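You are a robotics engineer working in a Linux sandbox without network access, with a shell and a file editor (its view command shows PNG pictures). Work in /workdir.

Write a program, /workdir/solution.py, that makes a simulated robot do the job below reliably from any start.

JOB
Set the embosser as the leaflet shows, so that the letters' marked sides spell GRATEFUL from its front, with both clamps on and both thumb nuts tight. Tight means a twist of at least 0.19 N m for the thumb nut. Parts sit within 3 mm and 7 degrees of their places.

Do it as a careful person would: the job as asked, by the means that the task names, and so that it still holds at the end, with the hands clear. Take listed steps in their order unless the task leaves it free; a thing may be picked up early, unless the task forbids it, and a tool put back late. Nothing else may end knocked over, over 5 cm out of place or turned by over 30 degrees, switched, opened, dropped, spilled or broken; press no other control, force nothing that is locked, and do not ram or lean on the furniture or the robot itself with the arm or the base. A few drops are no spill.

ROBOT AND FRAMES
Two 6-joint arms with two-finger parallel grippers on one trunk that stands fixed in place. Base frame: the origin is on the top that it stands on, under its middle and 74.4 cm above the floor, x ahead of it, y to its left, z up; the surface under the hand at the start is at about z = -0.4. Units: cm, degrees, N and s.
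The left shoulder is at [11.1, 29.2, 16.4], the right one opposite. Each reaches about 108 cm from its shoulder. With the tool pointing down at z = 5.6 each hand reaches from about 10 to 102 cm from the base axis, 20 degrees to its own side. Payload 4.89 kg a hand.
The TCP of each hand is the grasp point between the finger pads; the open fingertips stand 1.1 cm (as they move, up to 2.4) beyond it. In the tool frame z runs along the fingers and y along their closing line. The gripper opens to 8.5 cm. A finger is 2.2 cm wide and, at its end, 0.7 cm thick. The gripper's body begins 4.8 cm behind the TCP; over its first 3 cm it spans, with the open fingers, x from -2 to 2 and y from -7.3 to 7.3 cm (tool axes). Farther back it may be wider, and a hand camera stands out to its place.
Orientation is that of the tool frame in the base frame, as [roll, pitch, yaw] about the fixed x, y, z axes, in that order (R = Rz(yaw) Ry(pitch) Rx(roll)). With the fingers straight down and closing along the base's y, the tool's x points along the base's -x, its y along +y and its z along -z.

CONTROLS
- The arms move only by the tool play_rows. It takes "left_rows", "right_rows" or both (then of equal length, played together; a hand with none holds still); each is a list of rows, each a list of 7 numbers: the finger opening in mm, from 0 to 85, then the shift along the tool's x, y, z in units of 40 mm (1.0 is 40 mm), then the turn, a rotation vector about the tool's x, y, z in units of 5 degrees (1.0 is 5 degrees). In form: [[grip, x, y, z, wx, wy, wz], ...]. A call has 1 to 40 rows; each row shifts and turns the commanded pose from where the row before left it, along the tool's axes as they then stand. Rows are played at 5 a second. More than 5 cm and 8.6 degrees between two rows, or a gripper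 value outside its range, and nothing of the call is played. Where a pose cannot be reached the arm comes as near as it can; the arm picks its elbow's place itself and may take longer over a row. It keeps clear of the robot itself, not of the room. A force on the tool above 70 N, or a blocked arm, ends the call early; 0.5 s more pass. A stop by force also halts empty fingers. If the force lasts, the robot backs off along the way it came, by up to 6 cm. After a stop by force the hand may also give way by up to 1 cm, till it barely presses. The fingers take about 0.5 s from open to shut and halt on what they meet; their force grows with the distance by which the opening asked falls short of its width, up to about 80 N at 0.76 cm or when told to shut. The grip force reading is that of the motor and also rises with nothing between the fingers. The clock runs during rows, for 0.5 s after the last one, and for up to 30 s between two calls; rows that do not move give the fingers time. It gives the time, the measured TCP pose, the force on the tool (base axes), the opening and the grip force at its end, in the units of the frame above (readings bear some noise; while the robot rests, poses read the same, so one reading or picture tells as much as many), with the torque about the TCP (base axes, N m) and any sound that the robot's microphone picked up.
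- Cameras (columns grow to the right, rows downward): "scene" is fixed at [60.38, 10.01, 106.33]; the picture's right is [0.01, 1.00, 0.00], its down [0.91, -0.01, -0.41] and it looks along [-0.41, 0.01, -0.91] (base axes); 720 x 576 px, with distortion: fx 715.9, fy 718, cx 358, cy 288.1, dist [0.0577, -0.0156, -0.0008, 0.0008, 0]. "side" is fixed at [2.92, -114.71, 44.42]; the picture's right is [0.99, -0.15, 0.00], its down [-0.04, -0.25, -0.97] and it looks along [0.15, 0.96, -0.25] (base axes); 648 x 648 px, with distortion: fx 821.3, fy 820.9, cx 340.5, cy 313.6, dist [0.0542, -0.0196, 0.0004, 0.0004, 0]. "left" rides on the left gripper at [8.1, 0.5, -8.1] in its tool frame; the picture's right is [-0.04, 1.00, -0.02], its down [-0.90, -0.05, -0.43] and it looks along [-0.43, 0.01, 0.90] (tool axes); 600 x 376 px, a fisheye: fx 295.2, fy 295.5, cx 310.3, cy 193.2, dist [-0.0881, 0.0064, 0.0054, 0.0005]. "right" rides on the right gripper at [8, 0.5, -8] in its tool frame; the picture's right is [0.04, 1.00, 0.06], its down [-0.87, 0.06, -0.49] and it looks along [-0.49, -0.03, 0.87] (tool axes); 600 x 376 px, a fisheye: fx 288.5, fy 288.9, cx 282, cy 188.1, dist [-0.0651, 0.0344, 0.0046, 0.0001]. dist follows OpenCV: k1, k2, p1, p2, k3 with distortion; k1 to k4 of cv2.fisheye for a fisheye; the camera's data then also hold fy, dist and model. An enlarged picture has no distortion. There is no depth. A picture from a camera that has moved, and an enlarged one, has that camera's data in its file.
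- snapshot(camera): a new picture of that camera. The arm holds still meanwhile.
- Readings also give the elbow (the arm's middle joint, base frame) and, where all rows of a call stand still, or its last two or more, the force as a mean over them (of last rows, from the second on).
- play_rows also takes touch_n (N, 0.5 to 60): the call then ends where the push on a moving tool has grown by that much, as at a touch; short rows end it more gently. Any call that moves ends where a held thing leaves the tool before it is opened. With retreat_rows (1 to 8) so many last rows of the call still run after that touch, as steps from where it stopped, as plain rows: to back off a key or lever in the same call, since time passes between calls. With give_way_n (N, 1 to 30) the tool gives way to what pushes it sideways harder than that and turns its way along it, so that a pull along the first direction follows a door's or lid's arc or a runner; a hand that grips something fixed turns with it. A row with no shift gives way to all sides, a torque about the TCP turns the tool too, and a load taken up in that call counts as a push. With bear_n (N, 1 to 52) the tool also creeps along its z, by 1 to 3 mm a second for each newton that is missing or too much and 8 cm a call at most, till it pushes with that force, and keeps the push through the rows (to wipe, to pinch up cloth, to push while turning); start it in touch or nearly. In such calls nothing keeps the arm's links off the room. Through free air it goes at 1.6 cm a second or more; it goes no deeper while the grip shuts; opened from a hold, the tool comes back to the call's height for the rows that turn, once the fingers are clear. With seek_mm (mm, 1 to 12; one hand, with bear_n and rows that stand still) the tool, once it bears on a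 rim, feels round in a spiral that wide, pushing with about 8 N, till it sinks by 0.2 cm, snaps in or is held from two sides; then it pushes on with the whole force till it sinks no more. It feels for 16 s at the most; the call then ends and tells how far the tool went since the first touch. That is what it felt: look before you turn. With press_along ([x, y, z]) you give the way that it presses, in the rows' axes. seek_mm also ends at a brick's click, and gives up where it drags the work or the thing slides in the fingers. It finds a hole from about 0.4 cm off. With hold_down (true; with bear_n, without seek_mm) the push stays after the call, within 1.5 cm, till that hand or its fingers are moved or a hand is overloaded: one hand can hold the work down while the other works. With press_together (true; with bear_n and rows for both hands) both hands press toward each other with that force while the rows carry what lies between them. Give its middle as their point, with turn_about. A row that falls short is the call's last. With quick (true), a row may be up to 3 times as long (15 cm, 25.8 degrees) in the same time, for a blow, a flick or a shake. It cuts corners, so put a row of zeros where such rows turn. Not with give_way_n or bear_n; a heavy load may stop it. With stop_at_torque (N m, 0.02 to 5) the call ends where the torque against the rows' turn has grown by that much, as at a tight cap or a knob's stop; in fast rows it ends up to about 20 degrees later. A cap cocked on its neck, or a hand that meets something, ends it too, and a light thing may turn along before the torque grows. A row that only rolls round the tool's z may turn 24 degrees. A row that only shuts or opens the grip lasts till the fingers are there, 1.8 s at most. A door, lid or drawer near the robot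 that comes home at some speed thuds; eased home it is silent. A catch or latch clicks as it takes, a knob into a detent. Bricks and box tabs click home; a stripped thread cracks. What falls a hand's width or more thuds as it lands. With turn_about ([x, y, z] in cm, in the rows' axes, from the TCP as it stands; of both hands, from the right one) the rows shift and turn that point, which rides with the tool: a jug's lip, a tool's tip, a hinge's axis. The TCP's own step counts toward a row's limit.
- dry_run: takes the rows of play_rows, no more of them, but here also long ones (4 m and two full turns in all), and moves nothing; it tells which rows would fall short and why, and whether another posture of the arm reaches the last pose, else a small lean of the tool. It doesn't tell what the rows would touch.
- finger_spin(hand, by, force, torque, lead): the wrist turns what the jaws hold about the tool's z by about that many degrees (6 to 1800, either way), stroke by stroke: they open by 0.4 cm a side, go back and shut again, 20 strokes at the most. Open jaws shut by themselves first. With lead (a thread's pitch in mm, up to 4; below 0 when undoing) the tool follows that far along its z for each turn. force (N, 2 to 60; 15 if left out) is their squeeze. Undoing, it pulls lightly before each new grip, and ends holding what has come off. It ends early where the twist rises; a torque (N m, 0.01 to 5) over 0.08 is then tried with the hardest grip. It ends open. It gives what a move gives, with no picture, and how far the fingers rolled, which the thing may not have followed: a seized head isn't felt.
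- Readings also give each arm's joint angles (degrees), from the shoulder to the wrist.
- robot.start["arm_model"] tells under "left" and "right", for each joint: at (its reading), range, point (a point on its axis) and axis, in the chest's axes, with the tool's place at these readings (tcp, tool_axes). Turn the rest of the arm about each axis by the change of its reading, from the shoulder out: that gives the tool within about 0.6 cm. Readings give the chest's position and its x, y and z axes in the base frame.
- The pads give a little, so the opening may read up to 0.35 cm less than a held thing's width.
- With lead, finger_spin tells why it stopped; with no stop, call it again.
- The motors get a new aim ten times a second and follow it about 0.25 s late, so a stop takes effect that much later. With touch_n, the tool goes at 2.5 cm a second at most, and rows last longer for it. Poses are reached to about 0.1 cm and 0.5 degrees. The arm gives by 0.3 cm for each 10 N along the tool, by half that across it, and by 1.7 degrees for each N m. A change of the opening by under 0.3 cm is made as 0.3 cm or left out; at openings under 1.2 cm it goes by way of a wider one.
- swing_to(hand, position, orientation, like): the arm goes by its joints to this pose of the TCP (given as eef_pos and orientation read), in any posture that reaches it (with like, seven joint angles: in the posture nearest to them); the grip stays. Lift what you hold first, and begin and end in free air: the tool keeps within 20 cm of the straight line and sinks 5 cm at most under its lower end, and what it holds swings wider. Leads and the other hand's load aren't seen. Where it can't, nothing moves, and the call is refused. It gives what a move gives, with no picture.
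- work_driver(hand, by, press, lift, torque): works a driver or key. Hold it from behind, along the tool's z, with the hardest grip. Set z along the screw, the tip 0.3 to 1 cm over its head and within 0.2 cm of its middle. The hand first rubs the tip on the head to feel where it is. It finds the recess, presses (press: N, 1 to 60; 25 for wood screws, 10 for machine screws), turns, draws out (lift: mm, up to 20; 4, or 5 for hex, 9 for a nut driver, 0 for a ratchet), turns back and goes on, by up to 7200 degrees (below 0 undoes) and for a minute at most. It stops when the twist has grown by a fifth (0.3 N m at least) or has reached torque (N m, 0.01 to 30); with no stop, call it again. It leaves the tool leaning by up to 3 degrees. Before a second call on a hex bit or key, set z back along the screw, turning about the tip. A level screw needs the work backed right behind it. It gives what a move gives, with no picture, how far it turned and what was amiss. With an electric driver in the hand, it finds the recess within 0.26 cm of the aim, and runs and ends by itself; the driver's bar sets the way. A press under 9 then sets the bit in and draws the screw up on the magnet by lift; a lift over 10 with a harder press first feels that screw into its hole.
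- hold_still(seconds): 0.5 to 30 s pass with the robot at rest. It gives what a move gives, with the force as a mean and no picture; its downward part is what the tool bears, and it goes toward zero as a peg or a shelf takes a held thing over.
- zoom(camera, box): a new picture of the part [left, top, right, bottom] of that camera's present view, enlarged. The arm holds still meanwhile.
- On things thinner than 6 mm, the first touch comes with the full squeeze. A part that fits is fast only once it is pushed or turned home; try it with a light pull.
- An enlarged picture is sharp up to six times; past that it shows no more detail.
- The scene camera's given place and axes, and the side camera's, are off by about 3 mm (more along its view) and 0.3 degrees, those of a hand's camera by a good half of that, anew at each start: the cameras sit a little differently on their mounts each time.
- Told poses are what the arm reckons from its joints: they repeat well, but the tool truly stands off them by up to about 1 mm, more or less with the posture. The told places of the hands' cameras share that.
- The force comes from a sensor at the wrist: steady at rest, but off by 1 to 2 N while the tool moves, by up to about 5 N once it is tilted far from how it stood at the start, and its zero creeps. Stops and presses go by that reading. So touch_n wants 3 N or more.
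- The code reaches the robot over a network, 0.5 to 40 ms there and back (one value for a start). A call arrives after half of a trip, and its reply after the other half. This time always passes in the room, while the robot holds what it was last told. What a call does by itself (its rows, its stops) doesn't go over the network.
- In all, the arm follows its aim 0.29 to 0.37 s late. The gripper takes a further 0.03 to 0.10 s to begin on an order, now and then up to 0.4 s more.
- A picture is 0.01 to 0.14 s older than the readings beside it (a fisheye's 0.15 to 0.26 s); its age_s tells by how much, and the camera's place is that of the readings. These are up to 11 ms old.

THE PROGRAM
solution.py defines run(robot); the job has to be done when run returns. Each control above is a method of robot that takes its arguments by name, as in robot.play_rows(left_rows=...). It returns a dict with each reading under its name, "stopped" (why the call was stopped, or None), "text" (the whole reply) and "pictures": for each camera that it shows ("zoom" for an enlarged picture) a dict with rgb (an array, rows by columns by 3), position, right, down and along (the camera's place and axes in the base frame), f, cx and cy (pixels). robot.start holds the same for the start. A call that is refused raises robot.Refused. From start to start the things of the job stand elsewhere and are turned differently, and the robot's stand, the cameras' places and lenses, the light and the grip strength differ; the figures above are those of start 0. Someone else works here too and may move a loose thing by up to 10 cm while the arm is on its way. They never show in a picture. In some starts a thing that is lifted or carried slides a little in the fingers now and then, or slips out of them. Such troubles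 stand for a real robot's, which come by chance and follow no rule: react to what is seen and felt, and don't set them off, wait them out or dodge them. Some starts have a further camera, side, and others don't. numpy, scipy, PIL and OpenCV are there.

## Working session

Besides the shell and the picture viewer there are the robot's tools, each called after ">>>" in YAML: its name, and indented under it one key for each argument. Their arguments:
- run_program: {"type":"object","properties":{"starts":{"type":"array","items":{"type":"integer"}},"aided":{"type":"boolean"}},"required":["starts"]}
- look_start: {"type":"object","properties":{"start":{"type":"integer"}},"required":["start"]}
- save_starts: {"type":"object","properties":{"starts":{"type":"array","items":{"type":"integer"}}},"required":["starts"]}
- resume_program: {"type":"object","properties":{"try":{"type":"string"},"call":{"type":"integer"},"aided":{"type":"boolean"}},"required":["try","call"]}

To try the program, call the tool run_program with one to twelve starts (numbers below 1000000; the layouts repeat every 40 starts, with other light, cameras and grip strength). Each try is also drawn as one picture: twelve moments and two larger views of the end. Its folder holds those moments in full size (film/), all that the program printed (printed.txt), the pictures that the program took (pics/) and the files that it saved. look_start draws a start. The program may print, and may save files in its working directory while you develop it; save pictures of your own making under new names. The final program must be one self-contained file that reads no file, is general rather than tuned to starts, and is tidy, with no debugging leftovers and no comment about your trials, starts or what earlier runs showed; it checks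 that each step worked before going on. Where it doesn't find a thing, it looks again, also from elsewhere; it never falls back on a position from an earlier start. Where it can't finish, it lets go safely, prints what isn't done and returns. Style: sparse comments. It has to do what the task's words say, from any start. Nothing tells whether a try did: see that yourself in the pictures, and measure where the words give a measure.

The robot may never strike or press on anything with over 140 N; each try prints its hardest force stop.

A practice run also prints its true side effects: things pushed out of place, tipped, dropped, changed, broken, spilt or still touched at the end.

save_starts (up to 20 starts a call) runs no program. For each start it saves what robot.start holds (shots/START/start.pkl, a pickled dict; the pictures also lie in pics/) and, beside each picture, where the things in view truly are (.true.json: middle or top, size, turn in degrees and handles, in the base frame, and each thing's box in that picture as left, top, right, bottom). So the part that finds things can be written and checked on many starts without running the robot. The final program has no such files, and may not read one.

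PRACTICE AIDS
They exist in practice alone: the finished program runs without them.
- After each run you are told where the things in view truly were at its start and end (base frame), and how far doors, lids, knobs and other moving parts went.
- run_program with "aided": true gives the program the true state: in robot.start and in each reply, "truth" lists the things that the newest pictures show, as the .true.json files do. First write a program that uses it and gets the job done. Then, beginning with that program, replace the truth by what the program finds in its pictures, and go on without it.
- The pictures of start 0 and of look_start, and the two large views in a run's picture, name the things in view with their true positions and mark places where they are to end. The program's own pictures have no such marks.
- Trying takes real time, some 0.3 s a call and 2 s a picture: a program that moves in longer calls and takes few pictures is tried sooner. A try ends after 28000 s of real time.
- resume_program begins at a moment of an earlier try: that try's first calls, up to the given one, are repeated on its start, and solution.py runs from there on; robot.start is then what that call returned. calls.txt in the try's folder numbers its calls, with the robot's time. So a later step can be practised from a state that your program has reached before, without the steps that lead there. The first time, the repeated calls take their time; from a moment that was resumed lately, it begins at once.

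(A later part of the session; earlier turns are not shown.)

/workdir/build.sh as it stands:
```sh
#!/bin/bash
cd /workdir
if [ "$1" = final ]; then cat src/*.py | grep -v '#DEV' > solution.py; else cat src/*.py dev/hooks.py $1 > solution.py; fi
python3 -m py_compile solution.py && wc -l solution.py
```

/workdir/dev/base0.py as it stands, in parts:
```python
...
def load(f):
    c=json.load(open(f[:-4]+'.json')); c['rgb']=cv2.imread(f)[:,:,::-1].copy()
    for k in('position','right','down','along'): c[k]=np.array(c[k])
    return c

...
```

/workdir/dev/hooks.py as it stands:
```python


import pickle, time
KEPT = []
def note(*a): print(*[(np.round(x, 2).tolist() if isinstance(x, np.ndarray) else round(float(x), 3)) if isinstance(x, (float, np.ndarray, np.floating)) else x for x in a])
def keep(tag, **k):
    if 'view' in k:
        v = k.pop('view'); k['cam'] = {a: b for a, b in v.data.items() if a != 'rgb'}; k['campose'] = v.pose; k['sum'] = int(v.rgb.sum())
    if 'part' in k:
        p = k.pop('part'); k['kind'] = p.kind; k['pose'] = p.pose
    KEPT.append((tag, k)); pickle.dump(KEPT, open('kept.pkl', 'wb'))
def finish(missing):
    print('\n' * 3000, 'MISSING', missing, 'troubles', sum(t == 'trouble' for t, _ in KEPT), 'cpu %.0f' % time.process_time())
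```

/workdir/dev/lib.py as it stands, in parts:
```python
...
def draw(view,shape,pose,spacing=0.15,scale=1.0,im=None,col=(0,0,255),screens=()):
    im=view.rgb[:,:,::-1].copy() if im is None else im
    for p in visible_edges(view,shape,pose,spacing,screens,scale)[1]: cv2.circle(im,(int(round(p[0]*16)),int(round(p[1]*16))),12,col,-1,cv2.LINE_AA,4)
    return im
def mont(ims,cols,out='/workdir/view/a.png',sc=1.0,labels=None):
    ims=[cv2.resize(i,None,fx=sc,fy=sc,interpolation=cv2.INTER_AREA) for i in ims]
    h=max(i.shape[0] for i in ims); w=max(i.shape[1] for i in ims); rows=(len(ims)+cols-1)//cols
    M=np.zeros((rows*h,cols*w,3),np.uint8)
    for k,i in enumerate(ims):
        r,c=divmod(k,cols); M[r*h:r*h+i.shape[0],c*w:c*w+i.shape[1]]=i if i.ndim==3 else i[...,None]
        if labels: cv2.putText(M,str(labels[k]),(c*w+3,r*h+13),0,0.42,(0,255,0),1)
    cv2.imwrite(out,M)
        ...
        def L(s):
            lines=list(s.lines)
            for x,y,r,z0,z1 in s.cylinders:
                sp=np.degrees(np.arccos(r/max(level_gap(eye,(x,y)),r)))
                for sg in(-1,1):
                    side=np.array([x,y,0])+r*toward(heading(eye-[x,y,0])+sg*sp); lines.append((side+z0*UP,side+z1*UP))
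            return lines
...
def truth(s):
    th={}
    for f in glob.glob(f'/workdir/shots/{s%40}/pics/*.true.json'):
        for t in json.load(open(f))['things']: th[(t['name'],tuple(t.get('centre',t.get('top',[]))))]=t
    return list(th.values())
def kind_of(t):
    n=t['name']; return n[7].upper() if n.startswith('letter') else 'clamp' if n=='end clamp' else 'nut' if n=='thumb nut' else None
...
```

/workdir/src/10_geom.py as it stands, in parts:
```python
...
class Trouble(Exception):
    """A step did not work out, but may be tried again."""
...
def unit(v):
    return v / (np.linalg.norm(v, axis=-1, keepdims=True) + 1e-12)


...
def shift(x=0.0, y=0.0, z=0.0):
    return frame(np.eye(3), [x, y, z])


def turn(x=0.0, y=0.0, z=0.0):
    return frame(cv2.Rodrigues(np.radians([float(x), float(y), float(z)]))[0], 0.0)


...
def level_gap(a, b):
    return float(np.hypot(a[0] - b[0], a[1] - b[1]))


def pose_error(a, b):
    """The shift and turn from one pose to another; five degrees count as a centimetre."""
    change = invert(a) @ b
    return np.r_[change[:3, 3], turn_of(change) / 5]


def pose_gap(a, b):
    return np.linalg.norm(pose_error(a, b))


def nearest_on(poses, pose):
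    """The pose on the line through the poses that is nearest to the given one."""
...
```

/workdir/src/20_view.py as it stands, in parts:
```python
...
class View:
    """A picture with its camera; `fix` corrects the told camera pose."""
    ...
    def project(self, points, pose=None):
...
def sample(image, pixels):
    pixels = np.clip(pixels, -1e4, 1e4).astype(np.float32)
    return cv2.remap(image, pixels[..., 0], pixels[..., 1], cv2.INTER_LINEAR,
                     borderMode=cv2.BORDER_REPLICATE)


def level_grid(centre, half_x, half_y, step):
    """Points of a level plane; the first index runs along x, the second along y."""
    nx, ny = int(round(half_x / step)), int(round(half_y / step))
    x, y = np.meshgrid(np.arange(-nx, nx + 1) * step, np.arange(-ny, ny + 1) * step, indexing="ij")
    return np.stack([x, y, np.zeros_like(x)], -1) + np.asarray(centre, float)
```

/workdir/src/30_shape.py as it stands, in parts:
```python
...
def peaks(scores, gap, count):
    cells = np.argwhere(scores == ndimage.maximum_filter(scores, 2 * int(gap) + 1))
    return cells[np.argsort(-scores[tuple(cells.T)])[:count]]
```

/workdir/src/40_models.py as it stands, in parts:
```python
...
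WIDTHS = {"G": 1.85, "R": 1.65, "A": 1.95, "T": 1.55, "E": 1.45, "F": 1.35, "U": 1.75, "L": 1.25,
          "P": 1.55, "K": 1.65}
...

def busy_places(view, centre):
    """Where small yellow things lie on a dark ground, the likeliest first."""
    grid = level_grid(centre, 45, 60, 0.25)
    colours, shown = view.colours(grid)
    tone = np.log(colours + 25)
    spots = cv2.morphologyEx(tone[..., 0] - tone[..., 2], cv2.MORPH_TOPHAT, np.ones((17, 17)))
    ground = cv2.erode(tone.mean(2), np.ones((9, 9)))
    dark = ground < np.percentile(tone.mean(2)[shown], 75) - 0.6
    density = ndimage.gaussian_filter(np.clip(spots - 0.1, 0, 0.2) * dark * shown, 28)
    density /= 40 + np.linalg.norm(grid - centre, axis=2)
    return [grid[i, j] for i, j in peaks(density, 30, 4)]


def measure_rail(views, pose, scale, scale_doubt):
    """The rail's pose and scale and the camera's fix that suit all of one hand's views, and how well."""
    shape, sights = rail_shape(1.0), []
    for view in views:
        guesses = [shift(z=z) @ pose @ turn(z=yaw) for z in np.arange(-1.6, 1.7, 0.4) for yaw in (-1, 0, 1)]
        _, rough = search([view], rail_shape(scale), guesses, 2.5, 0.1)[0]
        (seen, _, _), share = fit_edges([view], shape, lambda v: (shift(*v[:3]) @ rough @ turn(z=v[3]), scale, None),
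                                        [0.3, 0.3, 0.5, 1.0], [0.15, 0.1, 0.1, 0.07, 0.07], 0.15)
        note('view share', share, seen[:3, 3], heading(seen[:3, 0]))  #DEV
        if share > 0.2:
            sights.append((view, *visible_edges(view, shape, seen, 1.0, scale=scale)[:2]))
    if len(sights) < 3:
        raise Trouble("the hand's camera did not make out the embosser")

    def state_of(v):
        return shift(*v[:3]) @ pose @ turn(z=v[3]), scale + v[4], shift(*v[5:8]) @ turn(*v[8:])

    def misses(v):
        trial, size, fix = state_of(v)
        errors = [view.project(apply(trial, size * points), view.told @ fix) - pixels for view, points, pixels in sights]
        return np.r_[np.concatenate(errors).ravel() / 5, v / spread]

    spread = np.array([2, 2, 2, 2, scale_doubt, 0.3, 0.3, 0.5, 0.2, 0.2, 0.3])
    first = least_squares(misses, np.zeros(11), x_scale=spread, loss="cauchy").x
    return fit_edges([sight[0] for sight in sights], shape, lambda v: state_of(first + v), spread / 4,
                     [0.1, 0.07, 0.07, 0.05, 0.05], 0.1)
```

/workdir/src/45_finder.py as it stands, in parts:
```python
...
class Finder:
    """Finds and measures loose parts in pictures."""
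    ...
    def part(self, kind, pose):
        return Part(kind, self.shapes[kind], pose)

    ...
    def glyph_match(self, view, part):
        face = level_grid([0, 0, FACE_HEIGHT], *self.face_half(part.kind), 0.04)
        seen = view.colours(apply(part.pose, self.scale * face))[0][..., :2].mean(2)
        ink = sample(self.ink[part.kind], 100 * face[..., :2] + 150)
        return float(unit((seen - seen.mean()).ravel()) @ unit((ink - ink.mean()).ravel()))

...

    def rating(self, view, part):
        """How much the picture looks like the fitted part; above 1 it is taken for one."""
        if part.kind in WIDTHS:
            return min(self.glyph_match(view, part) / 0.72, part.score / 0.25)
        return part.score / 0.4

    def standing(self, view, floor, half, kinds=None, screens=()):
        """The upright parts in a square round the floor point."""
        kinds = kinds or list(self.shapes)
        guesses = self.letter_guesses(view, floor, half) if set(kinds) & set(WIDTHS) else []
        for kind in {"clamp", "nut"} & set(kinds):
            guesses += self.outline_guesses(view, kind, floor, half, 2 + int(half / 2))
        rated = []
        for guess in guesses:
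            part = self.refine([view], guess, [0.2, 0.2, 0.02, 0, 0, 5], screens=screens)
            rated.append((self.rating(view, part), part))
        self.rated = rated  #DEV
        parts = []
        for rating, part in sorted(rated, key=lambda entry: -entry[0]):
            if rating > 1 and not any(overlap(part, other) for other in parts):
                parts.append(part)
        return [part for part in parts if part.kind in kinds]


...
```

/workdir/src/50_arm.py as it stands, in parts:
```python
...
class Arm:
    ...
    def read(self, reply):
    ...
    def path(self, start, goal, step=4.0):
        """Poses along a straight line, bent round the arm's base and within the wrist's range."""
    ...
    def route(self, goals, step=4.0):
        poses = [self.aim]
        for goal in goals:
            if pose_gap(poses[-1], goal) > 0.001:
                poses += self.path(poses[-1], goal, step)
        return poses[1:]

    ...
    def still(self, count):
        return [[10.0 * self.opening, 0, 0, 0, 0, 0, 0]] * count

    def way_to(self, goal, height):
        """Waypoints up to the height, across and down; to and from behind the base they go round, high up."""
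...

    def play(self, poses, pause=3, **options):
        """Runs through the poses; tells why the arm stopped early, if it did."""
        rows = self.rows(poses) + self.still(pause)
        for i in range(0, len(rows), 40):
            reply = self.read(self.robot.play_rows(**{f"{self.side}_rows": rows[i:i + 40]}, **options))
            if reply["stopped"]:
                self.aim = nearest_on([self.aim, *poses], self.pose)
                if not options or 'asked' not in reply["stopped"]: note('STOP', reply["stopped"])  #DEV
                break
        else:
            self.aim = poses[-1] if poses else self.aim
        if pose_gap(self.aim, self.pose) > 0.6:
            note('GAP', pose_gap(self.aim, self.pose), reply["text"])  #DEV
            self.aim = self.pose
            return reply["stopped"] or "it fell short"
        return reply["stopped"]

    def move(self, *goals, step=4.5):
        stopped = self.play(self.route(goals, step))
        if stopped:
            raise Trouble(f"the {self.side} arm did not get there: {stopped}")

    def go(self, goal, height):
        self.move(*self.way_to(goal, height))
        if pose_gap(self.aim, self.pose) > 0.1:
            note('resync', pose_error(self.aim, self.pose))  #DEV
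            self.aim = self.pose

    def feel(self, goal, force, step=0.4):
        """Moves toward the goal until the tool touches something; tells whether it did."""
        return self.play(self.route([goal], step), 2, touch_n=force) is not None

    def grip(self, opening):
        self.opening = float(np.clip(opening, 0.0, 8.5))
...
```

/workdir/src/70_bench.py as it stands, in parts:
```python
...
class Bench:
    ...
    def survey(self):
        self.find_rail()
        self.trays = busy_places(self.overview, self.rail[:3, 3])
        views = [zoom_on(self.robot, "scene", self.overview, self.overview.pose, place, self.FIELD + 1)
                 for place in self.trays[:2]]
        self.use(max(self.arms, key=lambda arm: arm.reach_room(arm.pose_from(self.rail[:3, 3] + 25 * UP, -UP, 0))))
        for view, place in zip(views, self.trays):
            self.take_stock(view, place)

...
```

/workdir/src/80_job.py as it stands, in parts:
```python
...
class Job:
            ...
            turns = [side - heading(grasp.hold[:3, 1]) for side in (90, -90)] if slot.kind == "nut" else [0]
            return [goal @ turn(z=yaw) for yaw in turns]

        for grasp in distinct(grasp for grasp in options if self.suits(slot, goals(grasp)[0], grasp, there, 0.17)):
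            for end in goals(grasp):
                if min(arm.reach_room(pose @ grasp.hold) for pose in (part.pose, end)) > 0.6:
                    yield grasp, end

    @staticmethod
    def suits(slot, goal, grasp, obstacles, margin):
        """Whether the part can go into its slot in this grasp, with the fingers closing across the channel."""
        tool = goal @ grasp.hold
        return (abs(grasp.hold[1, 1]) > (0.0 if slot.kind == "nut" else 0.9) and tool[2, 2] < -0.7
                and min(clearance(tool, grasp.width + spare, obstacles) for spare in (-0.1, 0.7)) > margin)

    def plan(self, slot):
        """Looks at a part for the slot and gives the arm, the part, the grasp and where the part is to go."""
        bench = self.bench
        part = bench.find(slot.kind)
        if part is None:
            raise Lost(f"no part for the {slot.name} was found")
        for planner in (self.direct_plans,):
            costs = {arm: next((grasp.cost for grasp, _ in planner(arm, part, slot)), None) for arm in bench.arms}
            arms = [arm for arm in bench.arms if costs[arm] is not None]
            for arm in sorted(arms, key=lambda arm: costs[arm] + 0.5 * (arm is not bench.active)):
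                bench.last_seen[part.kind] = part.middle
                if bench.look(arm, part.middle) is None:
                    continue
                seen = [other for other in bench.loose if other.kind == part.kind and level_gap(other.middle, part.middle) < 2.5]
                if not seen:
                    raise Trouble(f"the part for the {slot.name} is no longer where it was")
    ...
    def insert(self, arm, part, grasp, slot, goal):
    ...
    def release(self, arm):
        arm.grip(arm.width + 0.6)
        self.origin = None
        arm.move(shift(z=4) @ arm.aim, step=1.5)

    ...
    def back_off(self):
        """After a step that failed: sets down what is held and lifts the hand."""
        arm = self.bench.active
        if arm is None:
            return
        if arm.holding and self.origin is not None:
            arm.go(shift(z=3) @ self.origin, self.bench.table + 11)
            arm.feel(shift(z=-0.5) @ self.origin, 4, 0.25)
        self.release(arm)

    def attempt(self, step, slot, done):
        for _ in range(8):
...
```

View /workdir/view/a.png

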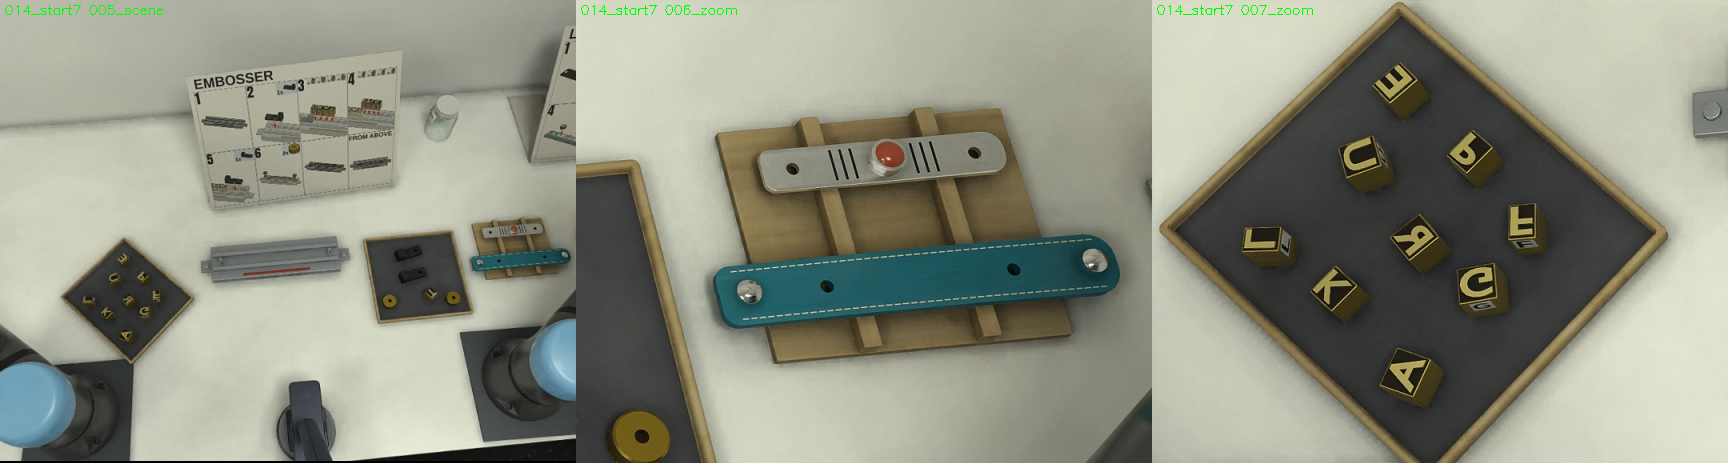

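```bash
cd /workdir && python3 - <<'E'
s=open('/workdir/src/40_models.py').read()
a=s.index('def busy_places'); b=s.index('def measure_rail')
s=s[:a]+'''def tray_places(view, centre):
    """Where small yellow things lie on a dark ground, the likeliest first."""
    grid = level_grid(centre, 45, 65, 0.25)
    colours, shown = view.colours(grid)
    tone = np.log(colours + 25)
    ground = np.log(cv2.medianBlur(colours.astype(np.uint8), 29) + 25.0)
    dark = shown & (ground.max(2) < np.percentile(ground.max(2)[shown], 80) - 0.45)
    spots = np.clip((tone - ground) @ [1, 0, -1] - 0.15, 0, 0.2) * ndimage.minimum_filter(dark, 9)
    density = np.sqrt(ndimage.gaussian_filter(spots, 30)) * ndimage.gaussian_filter(1.0 * dark, 20)
    return [grid[i, j] for i, j in peaks(density, 30, 4)]


'''+s[b:]
open('/workdir/src/40_models.py','w').write(s)
E
sed -i 's/busy_places/tray_places/' src/70_bench.py
cat > dev/traytest.py <<'E'
from lib import *
R=pickle.load(open('dev/rails.pkl','rb')); o=[]
for s in range(40):
    if s not in R or R[s][0]<.12: continue
    v=View(pickle.load(open(f'shots/{s}/start.pkl','rb'))['pictures']['scene'])
    P=tray_places(v,R[s][1][:3,3]); T=truth(s); r=[]
    for grp in ('GRAEFULPK',['T','nut','clamp']):
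        c=np.array([t['centre'] for t in T if kind_of(t) and kind_of(t) in grp]); e=[np.abs(c-p)[:,:2].max() for p in P]
        r.append('%d:%.0f'%(np.argmin(e),min(e)))
    o.append(f'{s} '+' '.join(r))
print(' | '.join(o))
E
python3 dev/traytest.py
cat >> dev/lib.py <<'E'
def keep(*a,**k): pass
def kept(run,tag=None):
    run=glob.glob(f'/workdir/runs/{run:03d}_*')[0] if isinstance(run,int) else run
    K=pickle.load(open(run+'/kept.pkl','rb')); idx=run+'/sums.pkl'; idx='/tmp/sums_'+os.path.basename(run)
    if not os.path.exists(idx): pickle.dump({int(cv2.imread(f).sum()):f for f in glob.glob(run+'/pics/*.png')},open(idx,'wb'))
    S=pickle.load(open(idx,'rb')); out=[]
    for t,k in K:
        if tag and t not in tag.split(): continue
        if 'cam' in k:
            if k['sum'] not in S: continue
            k['file']=S[k['sum']]; v=View(dict(k['cam'],rgb=cv2.imread(k['file'])[:,:,::-1])); v.pose=k['campose']; k['view']=v
        k['tag']=t; k['start']=int(run.split('start')[-1]); out.append(k)
    return out
E
cat > /tmp/p.py <<'E'
import sys; sys.path.insert(0,'dev')
from lib import *
F=Finder(1.04)
for k in kept(14,'stock'):
    ps=F.standing(k['view'],k['floor'],12)
    print(k['file'],[(p.kind,round(p.score,2),round(F.glyph_match(k['view'],p),2) if p.kind in WIDTHS else '') for p in ps])
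E
python3 /tmp/p.py
```

```text
0 0:8 1:8 | 1 0:8 2:8 | 2 1:8 2:8 | 3 1:8 0:21 | 4 0:7 1:9 | 5 0:8 1:10 | 7 0:8 1:9 | 8 0:8 2:7 | 9 0:6 1:8 | 10 0:8 1:7 | 11 0:7 1:9 | 12 0:7 1:7 | 13 0:7 1:9 | 14 0:7 1:7 | 15 1:7 2:7 | 16 0:8 1:9 | 18 0:8 1:8 | 19 0:8 1:6 | 20 0:8 1:5 | 21 0:7 1:8 | 22 0:8 1:7 | 23 1:9 2:7 | 24 0:7 1:8 | 25 0:9 1:7 | 26 0:9 2:8 | 27 1:9 2:7 | 28 0:6 2:7 | 29 0:8 2:8 | 30 0:7 1:10 | 31 0:8 1:6 | 32 0:7 1:7 | 33 0:7 1:8 | 35 0:7 1:10 | 36 0:8 1:7 | 37 0:7 1:7 | 38 0:7 1:7 | 39 0:6 2:7
/workdir/runs/014_start7/pics/006_zoom.png [('L', 0.33, 0.86), ('L', 0.32, 0.81), ('L', 0.3, 0.8), ('L', 0.28, 0.77), ('L', 0.3, 0.76), ('clamp', 0.41, ''), ('clamp', 0.4, '')]
/workdir/runs/014_start7/pics/007_zoom.png [('P', 0.75, 0.95), ('K', 0.72, 0.93), ('U', 0.71, 0.92), ('L', 0.75, 0.92), ('R', 0.79, 0.92), ('F', 0.79, 0.91), ('A', 0.77, 0.89), ('G', 0.8, 0.89), ('E', 0.76, 0.86), ('L', 0.3, 0.85)]
/workdir/runs/014_start7/pics/060_zoom.png [('clamp', 0.49, ''), ('L', 0.29, 0.82), ('clamp', 0.45, ''), ('L', 0.28, 0.79), ('L', 0.28, 0.79), ('L', 0.41, 0.77), ('L', 0.26, 0.82), ('L', 0.26, 0.73)]
```

```bash
cd /workdir && python3 - <<'E'
s=open('/workdir/src/50_arm.py').read()
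a=s.index('    def play('); b=s.index('    def feel(')
s=s[:a]+'''    def play(self, poses, pause=3, **options):
        """Runs through the poses; tells why the arm stopped early, if it did."""
        line = [self.aim, *poses]
        rows = self.rows(poses) + self.still(pause)
        for i in range(0, len(rows), 40):
            stopped = self.read(self.robot.play_rows(**{f"{self.side}_rows": rows[i:i + 40]}, **options))["stopped"]
            if stopped:
                self.aim = nearest_on(line, self.pose)
                if 'asked' not in stopped: note('STOP', stopped, pose_error(self.aim, self.pose), self.pose[:3, 3], [l for l in self.reply['text'].split('\\n') if not l.startswith(('left_', 'right_', 'chest', 'stopped')) and 'allow' not in l])  #DEV
                return stopped
        self.aim = line[-1]
        if pose_gap(self.aim, self.pose) > 0.8 + 0.01 * level_gap(line[0][:3, 3], line[-1][:3, 3]):
            note('GAP', pose_error(self.aim, self.pose), [l for l in self.reply['text'].split('\\n') if not l.startswith(('left_', 'right_', 'chest'))])  #DEV
            self.aim = self.pose
            return "it fell short"
        return None

    def move(self, *goals, step=4.5):
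        stopped = self.play(self.route(goals, step))
        if stopped:
            raise Trouble(f"the {self.side} arm did not get there: {stopped}")
        # Rows are relative, so the reckoned aim is drawn toward the readings to keep it from drifting.
        error = pose_error(self.aim, self.pose)
        if np.linalg.norm(error) > 0.2: note('resync', error)  #DEV
        weight = 1.0 if np.linalg.norm(error[:3]) > 0.08 else 0.5
        self.aim = self.aim @ shift(*weight * error[:3]) @ turn(*0.8 * error[3:])

    def go(self, goal, height):
        self.move(*self.way_to(goal, height))

'''+s[b:]
open('/workdir/src/50_arm.py','w').write(s)
s=open('/workdir/src/45_finder.py').read()
a=s.index('    def rating('); b=s.index('    def standing(')
s=s[:a]+'''    @staticmethod
    def tint(view, part):
        """How much yellower and how much lighter the part is than what lies round it."""
        spokes = view.project(part.points) - view.project(part.middle)
        inner, outer = sample(view.tone(1.5), view.project(part.middle) + np.array([0.85 * spokes, 1.5 * np.abs(spokes).max() * unit(spokes)]))
        return (np.percentile(inner @ [0.5, 0.5, -1], 70) - np.median(outer @ [0.5, 0.5, -1]),
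                np.median(inner) - np.percentile(outer, 70))

    def rating(self, view, part):
        """How much the picture looks like the fitted part; above 1 it is taken for one."""
        if part.kind in WIDTHS:
            return min(self.glyph_match(view, part) / 0.72, part.score / 0.45)
        return part.score / 0.5

'''+s[b:]
open('/workdir/src/45_finder.py','w').write(s)
s=open('/workdir/src/80_job.py').read()
s=s.replace('''            arm.feel(shift(z=-0.5) @ self.origin, 4, 0.25)
        self.release(arm)''','''            arm.feel(shift(z=-0.5) @ self.origin, 4, 0.25)
        if arm.pose[2, 3] < self.bench.table + 9:
            self.release(arm)
        self.origin = None''')
open('/workdir/src/80_job.py','w').write(s)
E
sed -i 's/self.trays\[:2\]/self.trays[:3]/' src/70_bench.py; sed -i "s/'\\\\n' \* 3000/' ' * 2500/" dev/hooks.py; ./build.sh
```

```text
1431 solution.py
```

>>> run_program:
  starts: [7]

```text
start 7: the program ran to its end; ended at 362 s after 161 calls; force stops 0; side effects: none; picture: runs/015_start7/film.png
truly, at the start (base frame, cm): letter g stamp middle [24.5, 29.9, 1.4], turned -84.0 degrees; letter r stamp middle [27.2, 33.2, 1.4], turned 38.0 degrees; letter a stamp middle [20.1, 33.4, 1.4], turned 157.0 degrees; letter t stamp middle [23.7, -27.4, 1.3], turned -53.0 degrees; letter e stamp middle [36.1, 34.7, 1.4], turned 41.0 degrees; letter f stamp middle [27.6, 27.6, 1.4], turned -89.0 degrees; letter u stamp middle [31.9, 36.3, 1.4], turned 17.0 degrees; letter l stamp middle [27.7, 41.2, 1.4], turned -3.0 degrees; end clamp middle [28.4, -24.9, 1.1], turned 103.0 degrees; end clamp middle [33.3, -24.9, 1.1], turned 104.0 degrees; thumb nut middle [23.1, -19.2, 0.6], turned 142.0 degrees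; thumb nut middle [22.8, -32.1, 0.6], turned -165.0 degrees; leaflet middle [58.1, -3.5, 12.6], turned -86.0 degrees; bead jar middle [64.0, -37.2, 4.6], turned 150.0 degrees; letter p stamp middle [31.8, 30.5, 1.3], turned -135.0 degrees; clamp tray middle [28.5, -25.8, 0.0], turned -88.0 degrees
truly, at the end (base frame, cm): letter g stamp middle [34.1, 9.3, 2.6], turned -89.0 degrees; letter r stamp middle [34.1, 7.4, 2.6], turned -89.0 degrees; letter a stamp middle [34.2, 5.3, 2.6], turned -89.0 degrees; letter t stamp middle [34.2, 3.3, 2.6], turned -90.0 degrees; letter e stamp middle [36.1, 34.7, 1.4], turned 41.0 degrees; letter f stamp middle [27.6, 27.6, 1.4], turned -89.0 degrees; letter u stamp middle [31.9, 36.3, 1.4], turned 17.0 degrees; letter l stamp middle [27.7, 41.2, 1.4], turned -3.0 degrees; end clamp middle [34.1, 13.1, 2.4], turned -89.0 degrees; end clamp middle [33.3, -24.9, 1.1], turned 104.0 degrees; thumb nut middle [23.1, -19.2, 0.6], turned 142.0 degrees; thumb nut middle [22.8, -32.1, 0.6], turned -165.0 degrees; leaflet middle [58.1, -3.5, 12.6], turned -86.0 degrees; letter p stamp middle [31.8, 30.5, 1.3], turned -135.0 degrees
                                                                                                                                                                                                                                                                                                                                                                                                                                                                                                                                                                                                                                                                                                                                                                                                                                                                                                                                                                                                                                                                                                                                                                                                                                                           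                                                                                                                                                                                                                                                                                                                                                                                                                                                                                                                                                                                                                                                                                                                                                                                                                                                                                                                                                                                                                                                                                                                                                                                             MISSING ['letter T', 'letter E', 'letter F', 'letter U', 'letter L', 'right clamp', 'left thumb nut', 'right thumb nut'] troubles 8 cpu 100
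```

```bash
cd /workdir; grep -v -E '^$|view share' runs/015_start7/printed.txt | cut -c1-200 | head -75
```

```text
rail 0.335 [34.42, 3.48, 1.23] -89.111 1.04
resync [0.0, -0.0, -0.2, 0.04, 0.02, 0.02]
CAL left 6 0.737 [34.21, 3.23, 1.27] -89.168 1.039 [0.26, -0.13, -0.1] [0.01, -0.05, -0.19]
stock [27.67, 33.73] R:1.2 L:1.3 P:1.3 K:1.3 U:1.3 G:1.3 A:1.2 F:1.3 E:1.2 | 
stock [31.17, -47.77]  | clamp:0.8 clamp:0.8 clamp:0.8 clamp:0.8 clamp:0.8 nut:0.8 nut:0.8 nut:0.8
stock [26.67, -27.02] T:1.3 clamp:1.5 clamp:1.5 nut:1.5 nut:1.4 | 
stock [28.44, -24.64] T:1.3 clamp:1.4 clamp:1.4 nut:1.1 nut:1.1 | 
PLAN left clamp left [3.4, 0.0, 3.57] lean 0.0 open 0.9 cost -0.087
  close clamp [-0.17, -0.1, 0.19, -0.0, 0.0, 0.12] z 0.646 0.697 1.393
  grip [28.69, -26.31, 0.02] 103.205 1.91 1.871 [-0.3, 0.1, 0.7] 47.6
  held [-0.06, -0.0, 0.08, 0.3, -1.59, -0.13] 0.745 1.489 1.91
  held [-0.02, 0.04, 0.02, 0.56, -0.94, -0.17] 0.805 1.61 1.91
  down True [0.03, -0.02, 0.27] [-0.4, 0.6, 0.8]
SEAT left clamp [0.02, 0.01, 0.0, -0.0, 0.0, 0.03] 0.675 1.35 89.0
resync [-0.04, -0.12, 0.18, -0.02, 0.06, 0.06]
resync [-0.08, 0.25, 0.09, -0.02, 0.0, -0.03]
CAL right 6 0.748 [34.25, 3.26, 1.16] -89.127 1.041 [-0.06, 0.06, 0.48] [-0.02, 0.21, -0.17]
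stock [24.64, 30.01] P:1.3 A:1.3 L:1.3 F:1.3 R:1.3 G:1.3 E:1.2 U:1.3 K:1.3 | 
PLAN letter G right [0.3, 0.0, 3.57] lean 0.0 open 0.9 cost -0.23
  close G [0.13, -0.03, 0.29, 0.0, 0.0, 0.21] z 0.737 0.868 1.283
  grip [24.51, 29.84, 0.03] -84.123 1.91 1.871 [-0.7, -1.0, 2.6] 46.7
  held [0.06, 0.03, 0.05, 0.21, -1.31, 0.07] 0.772 1.236 1.91
  held [0.02, 0.04, 0.01, 0.3, -0.04, -0.59] 0.709 1.19 1.91
  down True [0.24, -0.01, 0.22] [-0.7, -0.2, 0.3]
  held [0.01, -0.04, 0.04, -0.23, 0.14, 0.42] 0.775 1.258 1.91
  side [0.17, -0.07, 0.24] [0.6, -5.9, 0.5]
SEAT letter G [-0.06, 0.01, 0.0, 0.0, -0.0, -0.78] 0.654 1.252 167.7
stock [27.28, 33.14] U:1.3 F:1.3 A:1.3 L:1.3 K:1.3 P:1.3 E:1.2 R:1.3 | L:0.8 L:1.0
PLAN letter R right [0.3, 0.0, 3.57] lean 0.0 open 0.9 cost -0.374
  close R [0.2, 0.03, 0.25, 0.0, -0.0, -0.29] z 0.697 0.822 1.32
  grip [27.28, 33.24, 0.02] 38.448 1.91 1.871 [-0.5, -0.4, 3.2] 46.9
  held [0.02, 0.06, -0.03, 0.31, -1.49, -0.04] 0.726 1.308 1.91
  held [0.02, -0.0, 0.01, 0.19, 0.26, -0.27] 0.674 1.286 1.91
  down True [0.3, 0.0, 0.14] [-0.4, -0.3, 0.7]
  held [0.0, -0.03, 0.03, -0.27, 0.33, -0.07] 0.682 1.285 1.91
  side [0.08, -0.06, 0.18] [-0.5, -2.4, 0.6]
SEAT letter R [-0.04, -0.0, 0.0, -0.0, -0.0, -0.71] 0.624 1.261 204.5
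stock [20.12, 33.35] F:1.3 A:1.3 L:1.3 P:1.4 U:1.3 K:1.3 clamp:1.1 | clamp:1.0
dry 17 right hand would fall short: row 15, 16, 17 (row 15: the arm would meet the other arm; short by 1.5 cm and 6.0 degrees; no clear posture reaches the last pose from here; it does with the tool t
PLAN letter A right [0.15, -0.0, 3.57] lean 0.0 open 0.9 cost -0.586
  close A [-0.17, -0.08, 0.29, -0.0, -0.0, -0.29] z 0.744 0.821 1.256
  grip [20.15, 33.37, 0.02] 155.965 1.91 1.871 [-0.5, 0.0, 0.3] 47.1
  held [-0.08, 0.08, 0.07, 0.05, 0.41, -0.22] 0.703 1.19 1.91
  held [0.05, -0.0, 0.02, -0.08, 0.02, -0.29] 0.649 1.206 1.91
  down True [0.27, -0.02, 0.21] [-0.1, -0.5, 0.5]
  held [-0.04, -0.03, -0.0, -0.36, 0.24, -0.19] 0.551 1.224 1.91
  side [0.03, -0.05, 0.19] [0.0, -0.8, 0.0]
SEAT letter A [0.13, -0.03, -0.0, -0.0, -0.0, 0.68] 0.661 1.16 242.1
resync [-0.11, -0.71, -0.57, -0.02, -0.04, 0.08]
stock [23.67, -27.38] T:1.3 clamp:1.4 nut:1.1 nut:1.1 | clamp:0.9 clamp:0.8
PLAN letter T left [0.6, -0.0, 3.57] lean 0.0 open 0.9 cost 0.074
  close T [-0.06, -0.03, 0.35, -0.0, 0.0, 0.1] z 0.801 0.9 1.306
  grip [23.71, -27.47, 0.02] -52.935 1.91 1.871 [-0.2, 0.2, 0.9] 46.6
  held [0.01, 0.01, -0.05, -0.13, 1.91, 0.12] 0.714 1.222 1.91
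  held [-0.03, -0.03, 0.02, -0.42, -0.28, -0.01] 0.665 1.149 1.91
  down True [0.3, 0.03, 0.03] [0.1, 0.2, 0.8]
  held [-0.19, -0.02, 0.17, 0.4, 1.53, 0.01] 0.622 1.123 1.91
  side [0.01, 0.01, 0.18] [-0.7, 0.3, 0.8]
SEAT letter T [0.07, -0.02, -0.0, -0.0, -0.0, -0.14] 0.566 0.822 293.7
letter T: the letter T does not sit in its place
stock [34.19, 3.39] T:1.3 clamp:1.0 clamp:1.2 | clamp:0.9 clamp:0.8 clamp:1.1 nut:0.9 nut:1.0 nut:1.0
letter T: there is no way to take the part for the letter T
letter T: there is no way to take the part for the letter T
letter T: there is no way to take the part for the letter T
letter T: there is no way to take the part for the letter T
letter T: there is no way to take the part for the letter T
letter T: there is no way to take the part for the letter T
letter T: there is no way to take the part for the letter T
Stopped: the letter T failed too often
Not done: letter T, letter E, letter F, letter U, letter L, right clamp, left thumb nut, right thumb nut
                                                                                                                                                                                                        
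```

```bash
cd /workdir && cat > /tmp/p.py <<'E'
import sys; sys.path.insert(0,'dev')
from lib import *
F=Finder(1.039); ims=[]; L=[]
K=kept(15,'close held seat')
for k in K[:4]+K[4:9:2]+K[7:8]+K[-4:]:
    ims.append(draw(k['view'],F.shapes[k['kind']],k['pose'],.1)); L.append(k['tag'])
mont(ims,4,sc=.72,labels=L)
E
python3 /tmp/p.py
```

```text
(no output)
```

View /workdir/view/a.png

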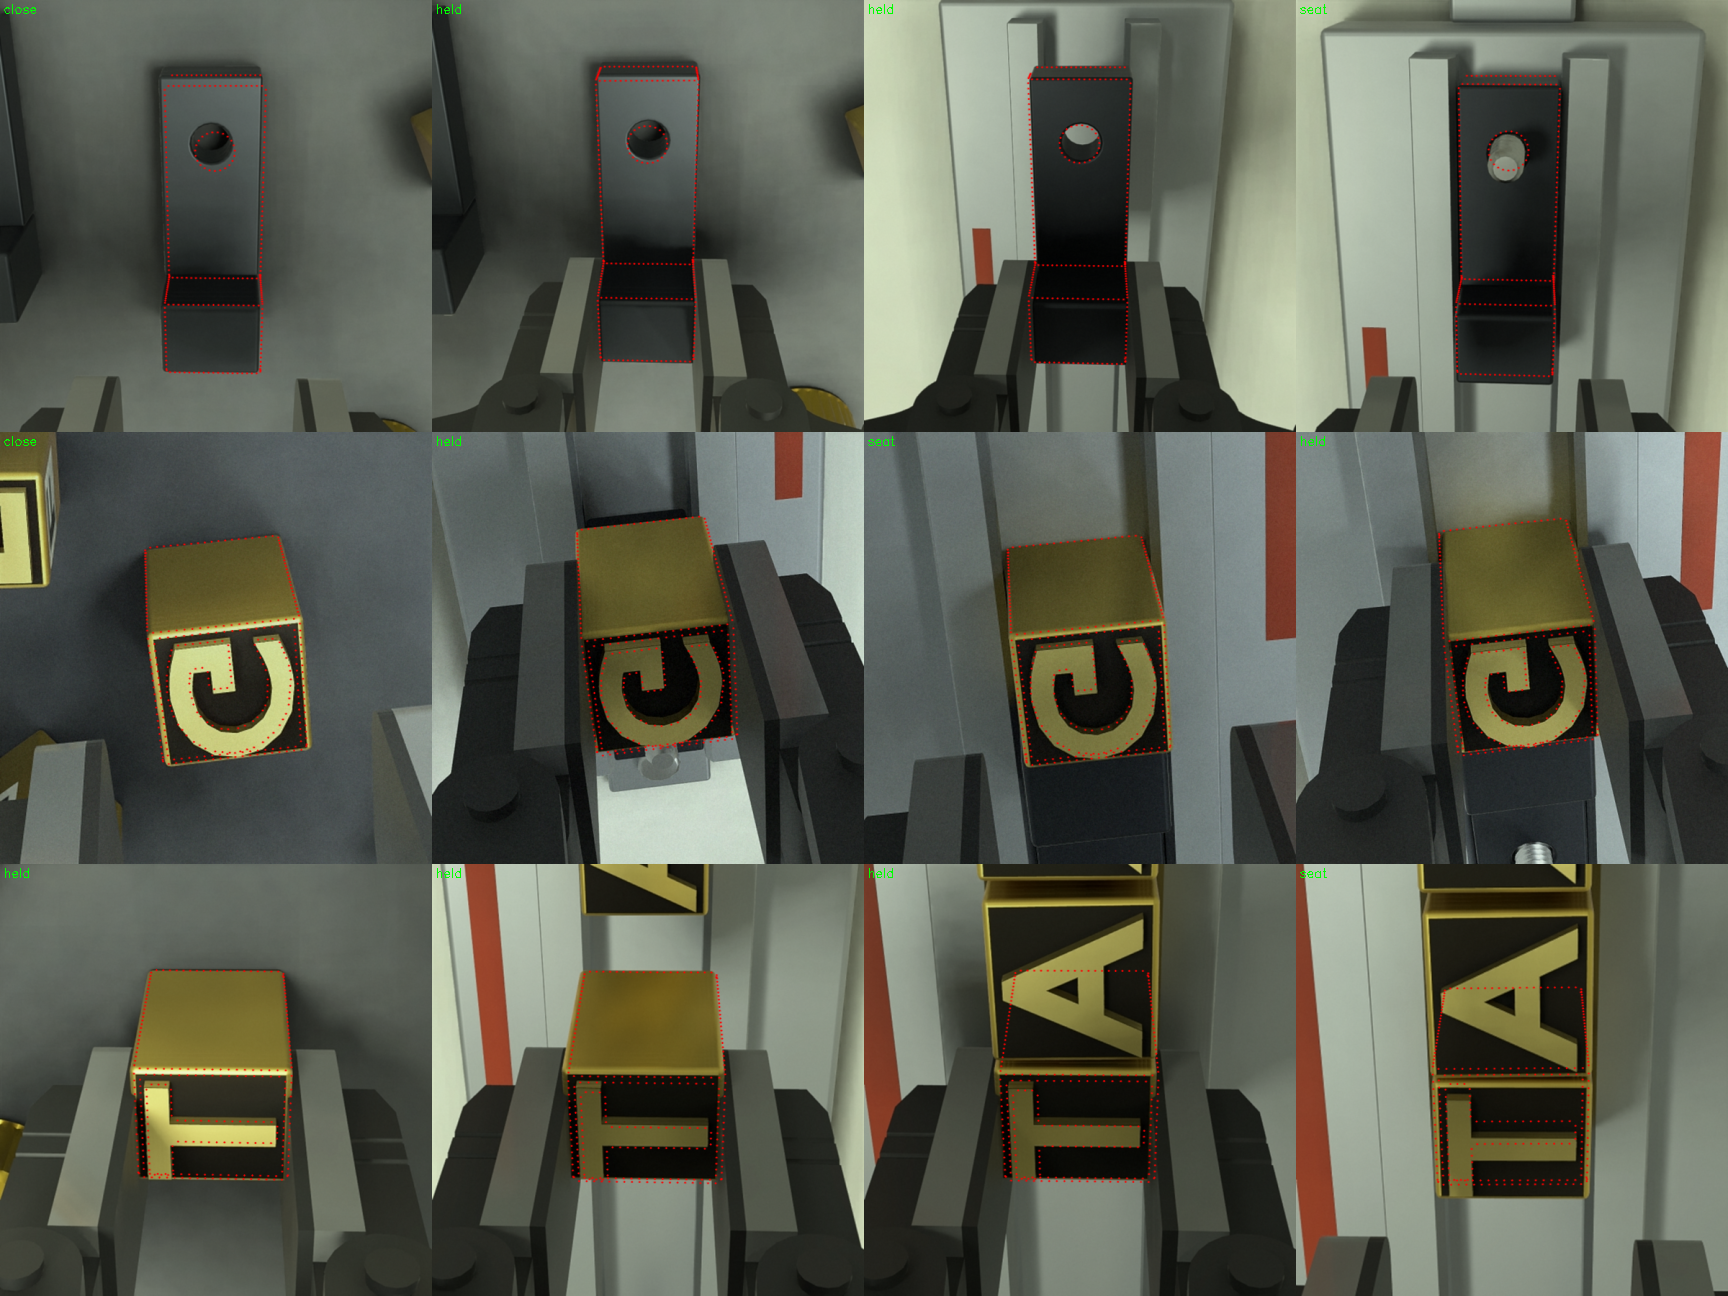

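```bash
cd /workdir && cat > /tmp/p.py <<'E'
import sys; sys.path.insert(0,'dev')
from lib import *
import collections
sc=np.load('dev/scales.npy'); D=collections.defaultdict(list)
for s in range(40):
    for t in truth(s):
        if kind_of(t): D[kind_of(t)].append((s,*t['size']))
for it in range(5):
    K={k:(np.array(v)[:,1:]/sc[np.array(v)[:,0].astype(int),None]).mean(0) for k,v in D.items()}
    for s in range(40):
        r=[(x[1+i],K[k][i]) for k,v in D.items() if k not in'PK' for x in v if x[0]==s for i in range(3)]; r=np.array(r)
        lo=((r[:,0]-.05)/r[:,1]); hi=((r[:,0]+.05)/r[:,1]); sc[s]=(np.sort(lo)[-2]+np.sort(hi)[1])/2
for k,v in D.items():
    v=np.array(v); s=sc[v[:,0].astype(int)]
    print(k,np.round(K[k],3),'at7',np.round(K[k]*sc[7],3),[x[1:].tolist() for x in v if x[0]==7][:1],'slope',np.round(np.polyfit(s,v[:,1:],1)[0],2))
print(sc[7]); np.save('dev/scales2.npy',sc)
print([ (t['name'],t['size'],t['foot_top_z']) for s in (0,7,9,14,17) for t in truth(s) if 'tray' in t['name'] or t['name'] in('letter t stamp','letter g stamp')])
E
python3 /tmp/p.py
```

```text
G [1.854 1.804 2.604] at7 [1.987 1.934 2.791] [[2.0, 1.9, 2.8]] slope [1.86 1.66 2.71]
R [1.656 1.804 2.604] at7 [1.776 1.934 2.791] [[1.8, 1.9, 2.8]] slope [1.78 1.66 2.71]
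A [1.957 1.804 2.604] at7 [2.097 1.934 2.791] [[2.1, 1.9, 2.8]] slope [1.92 1.66 2.71]
T [1.552 1.804 2.604] at7 [1.663 1.934 2.791] [[1.7, 1.9, 2.8]] slope [1.64 1.66 2.71]
E [1.454 1.804 2.604] at7 [1.559 1.934 2.791] [[1.6, 1.9, 2.8]] slope [1.56 1.66 2.71]
F [1.36  1.804 2.604] at7 [1.457 1.934 2.791] [[1.5, 1.9, 2.8]] slope [1.2  1.66 2.71]
U [1.754 1.804 2.604] at7 [1.88  1.934 2.791] [[1.9, 1.9, 2.8]] slope [1.86 1.66 2.71]
L [1.253 1.804 2.604] at7 [1.343 1.934 2.791] [[1.3, 1.9, 2.8]] slope [0.94 1.66 2.71]
clamp [5.22  1.804 2.209] at7 [5.595 1.934 2.368] [[5.6, 1.9, 2.4]] slope [5.28 1.66 2.3 ]
nut [2.604 2.604 1.253] at7 [2.791 2.791 1.343] [[2.8, 2.8, 1.3]] slope [2.71 2.71 0.94]
P [1.513 1.804 2.64 ] at7 [1.622 1.934 2.83 ] [[1.6, 1.9, 2.7]] slope [-0.48 -0.64 -0.66]
K [1.628 1.73  2.544] at7 [1.745 1.854 2.726] [] slope [0.81 0.86 1.27]
1.0718503707950369
[('letter g stamp', [1.9, 1.9, 2.7], [0.1, 2.8]), ('letter t stamp', [1.6, 1.9, 2.7], [0.1, 2.8]), ('letter g stamp', [2.0, 1.9, 2.8], [0.0, 2.8]), ('letter t stamp', [1.7, 1.9, 2.8], [-0.1, 2.7]), ('clamp tray', [19.5, 18.5, 1.1], [-0.5, 0.6]), ('letter g stamp', [1.8, 1.7, 2.5], [-0.1, 2.4]), ('letter t stamp', [1.5, 1.7, 2.5], [-0.1, 2.4]), ('letter g stamp', [1.7, 1.7, 2.4], [0.3, 2.7]), ('letter t stamp', [1.5, 1.7, 2.4], [0.3, 2.7]), ('clamp tray', [20.4, 19.3, 1.2], [-0.2, 1.0]), ('letter g stamp', [1.7, 1.7, 2.4], [0.4, 2.8]), ('letter t stamp', [1.4, 1.7, 2.4], [0.4, 2.8]), ('clamp tray', [18.0, 17.0, 1.0], [0.0, 1.0])]/tmp/p.py:15: RankWarning: Polyfit may be poorly conditioned
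  print(k,np.round(K[k],3),'at7',np.round(K[k]*sc[7],3),[x[1:].tolist() for x in v if x[0]==7][:1],'slope',np.round(np.polyfit(s,v[:,1:],1)[0],2))
```

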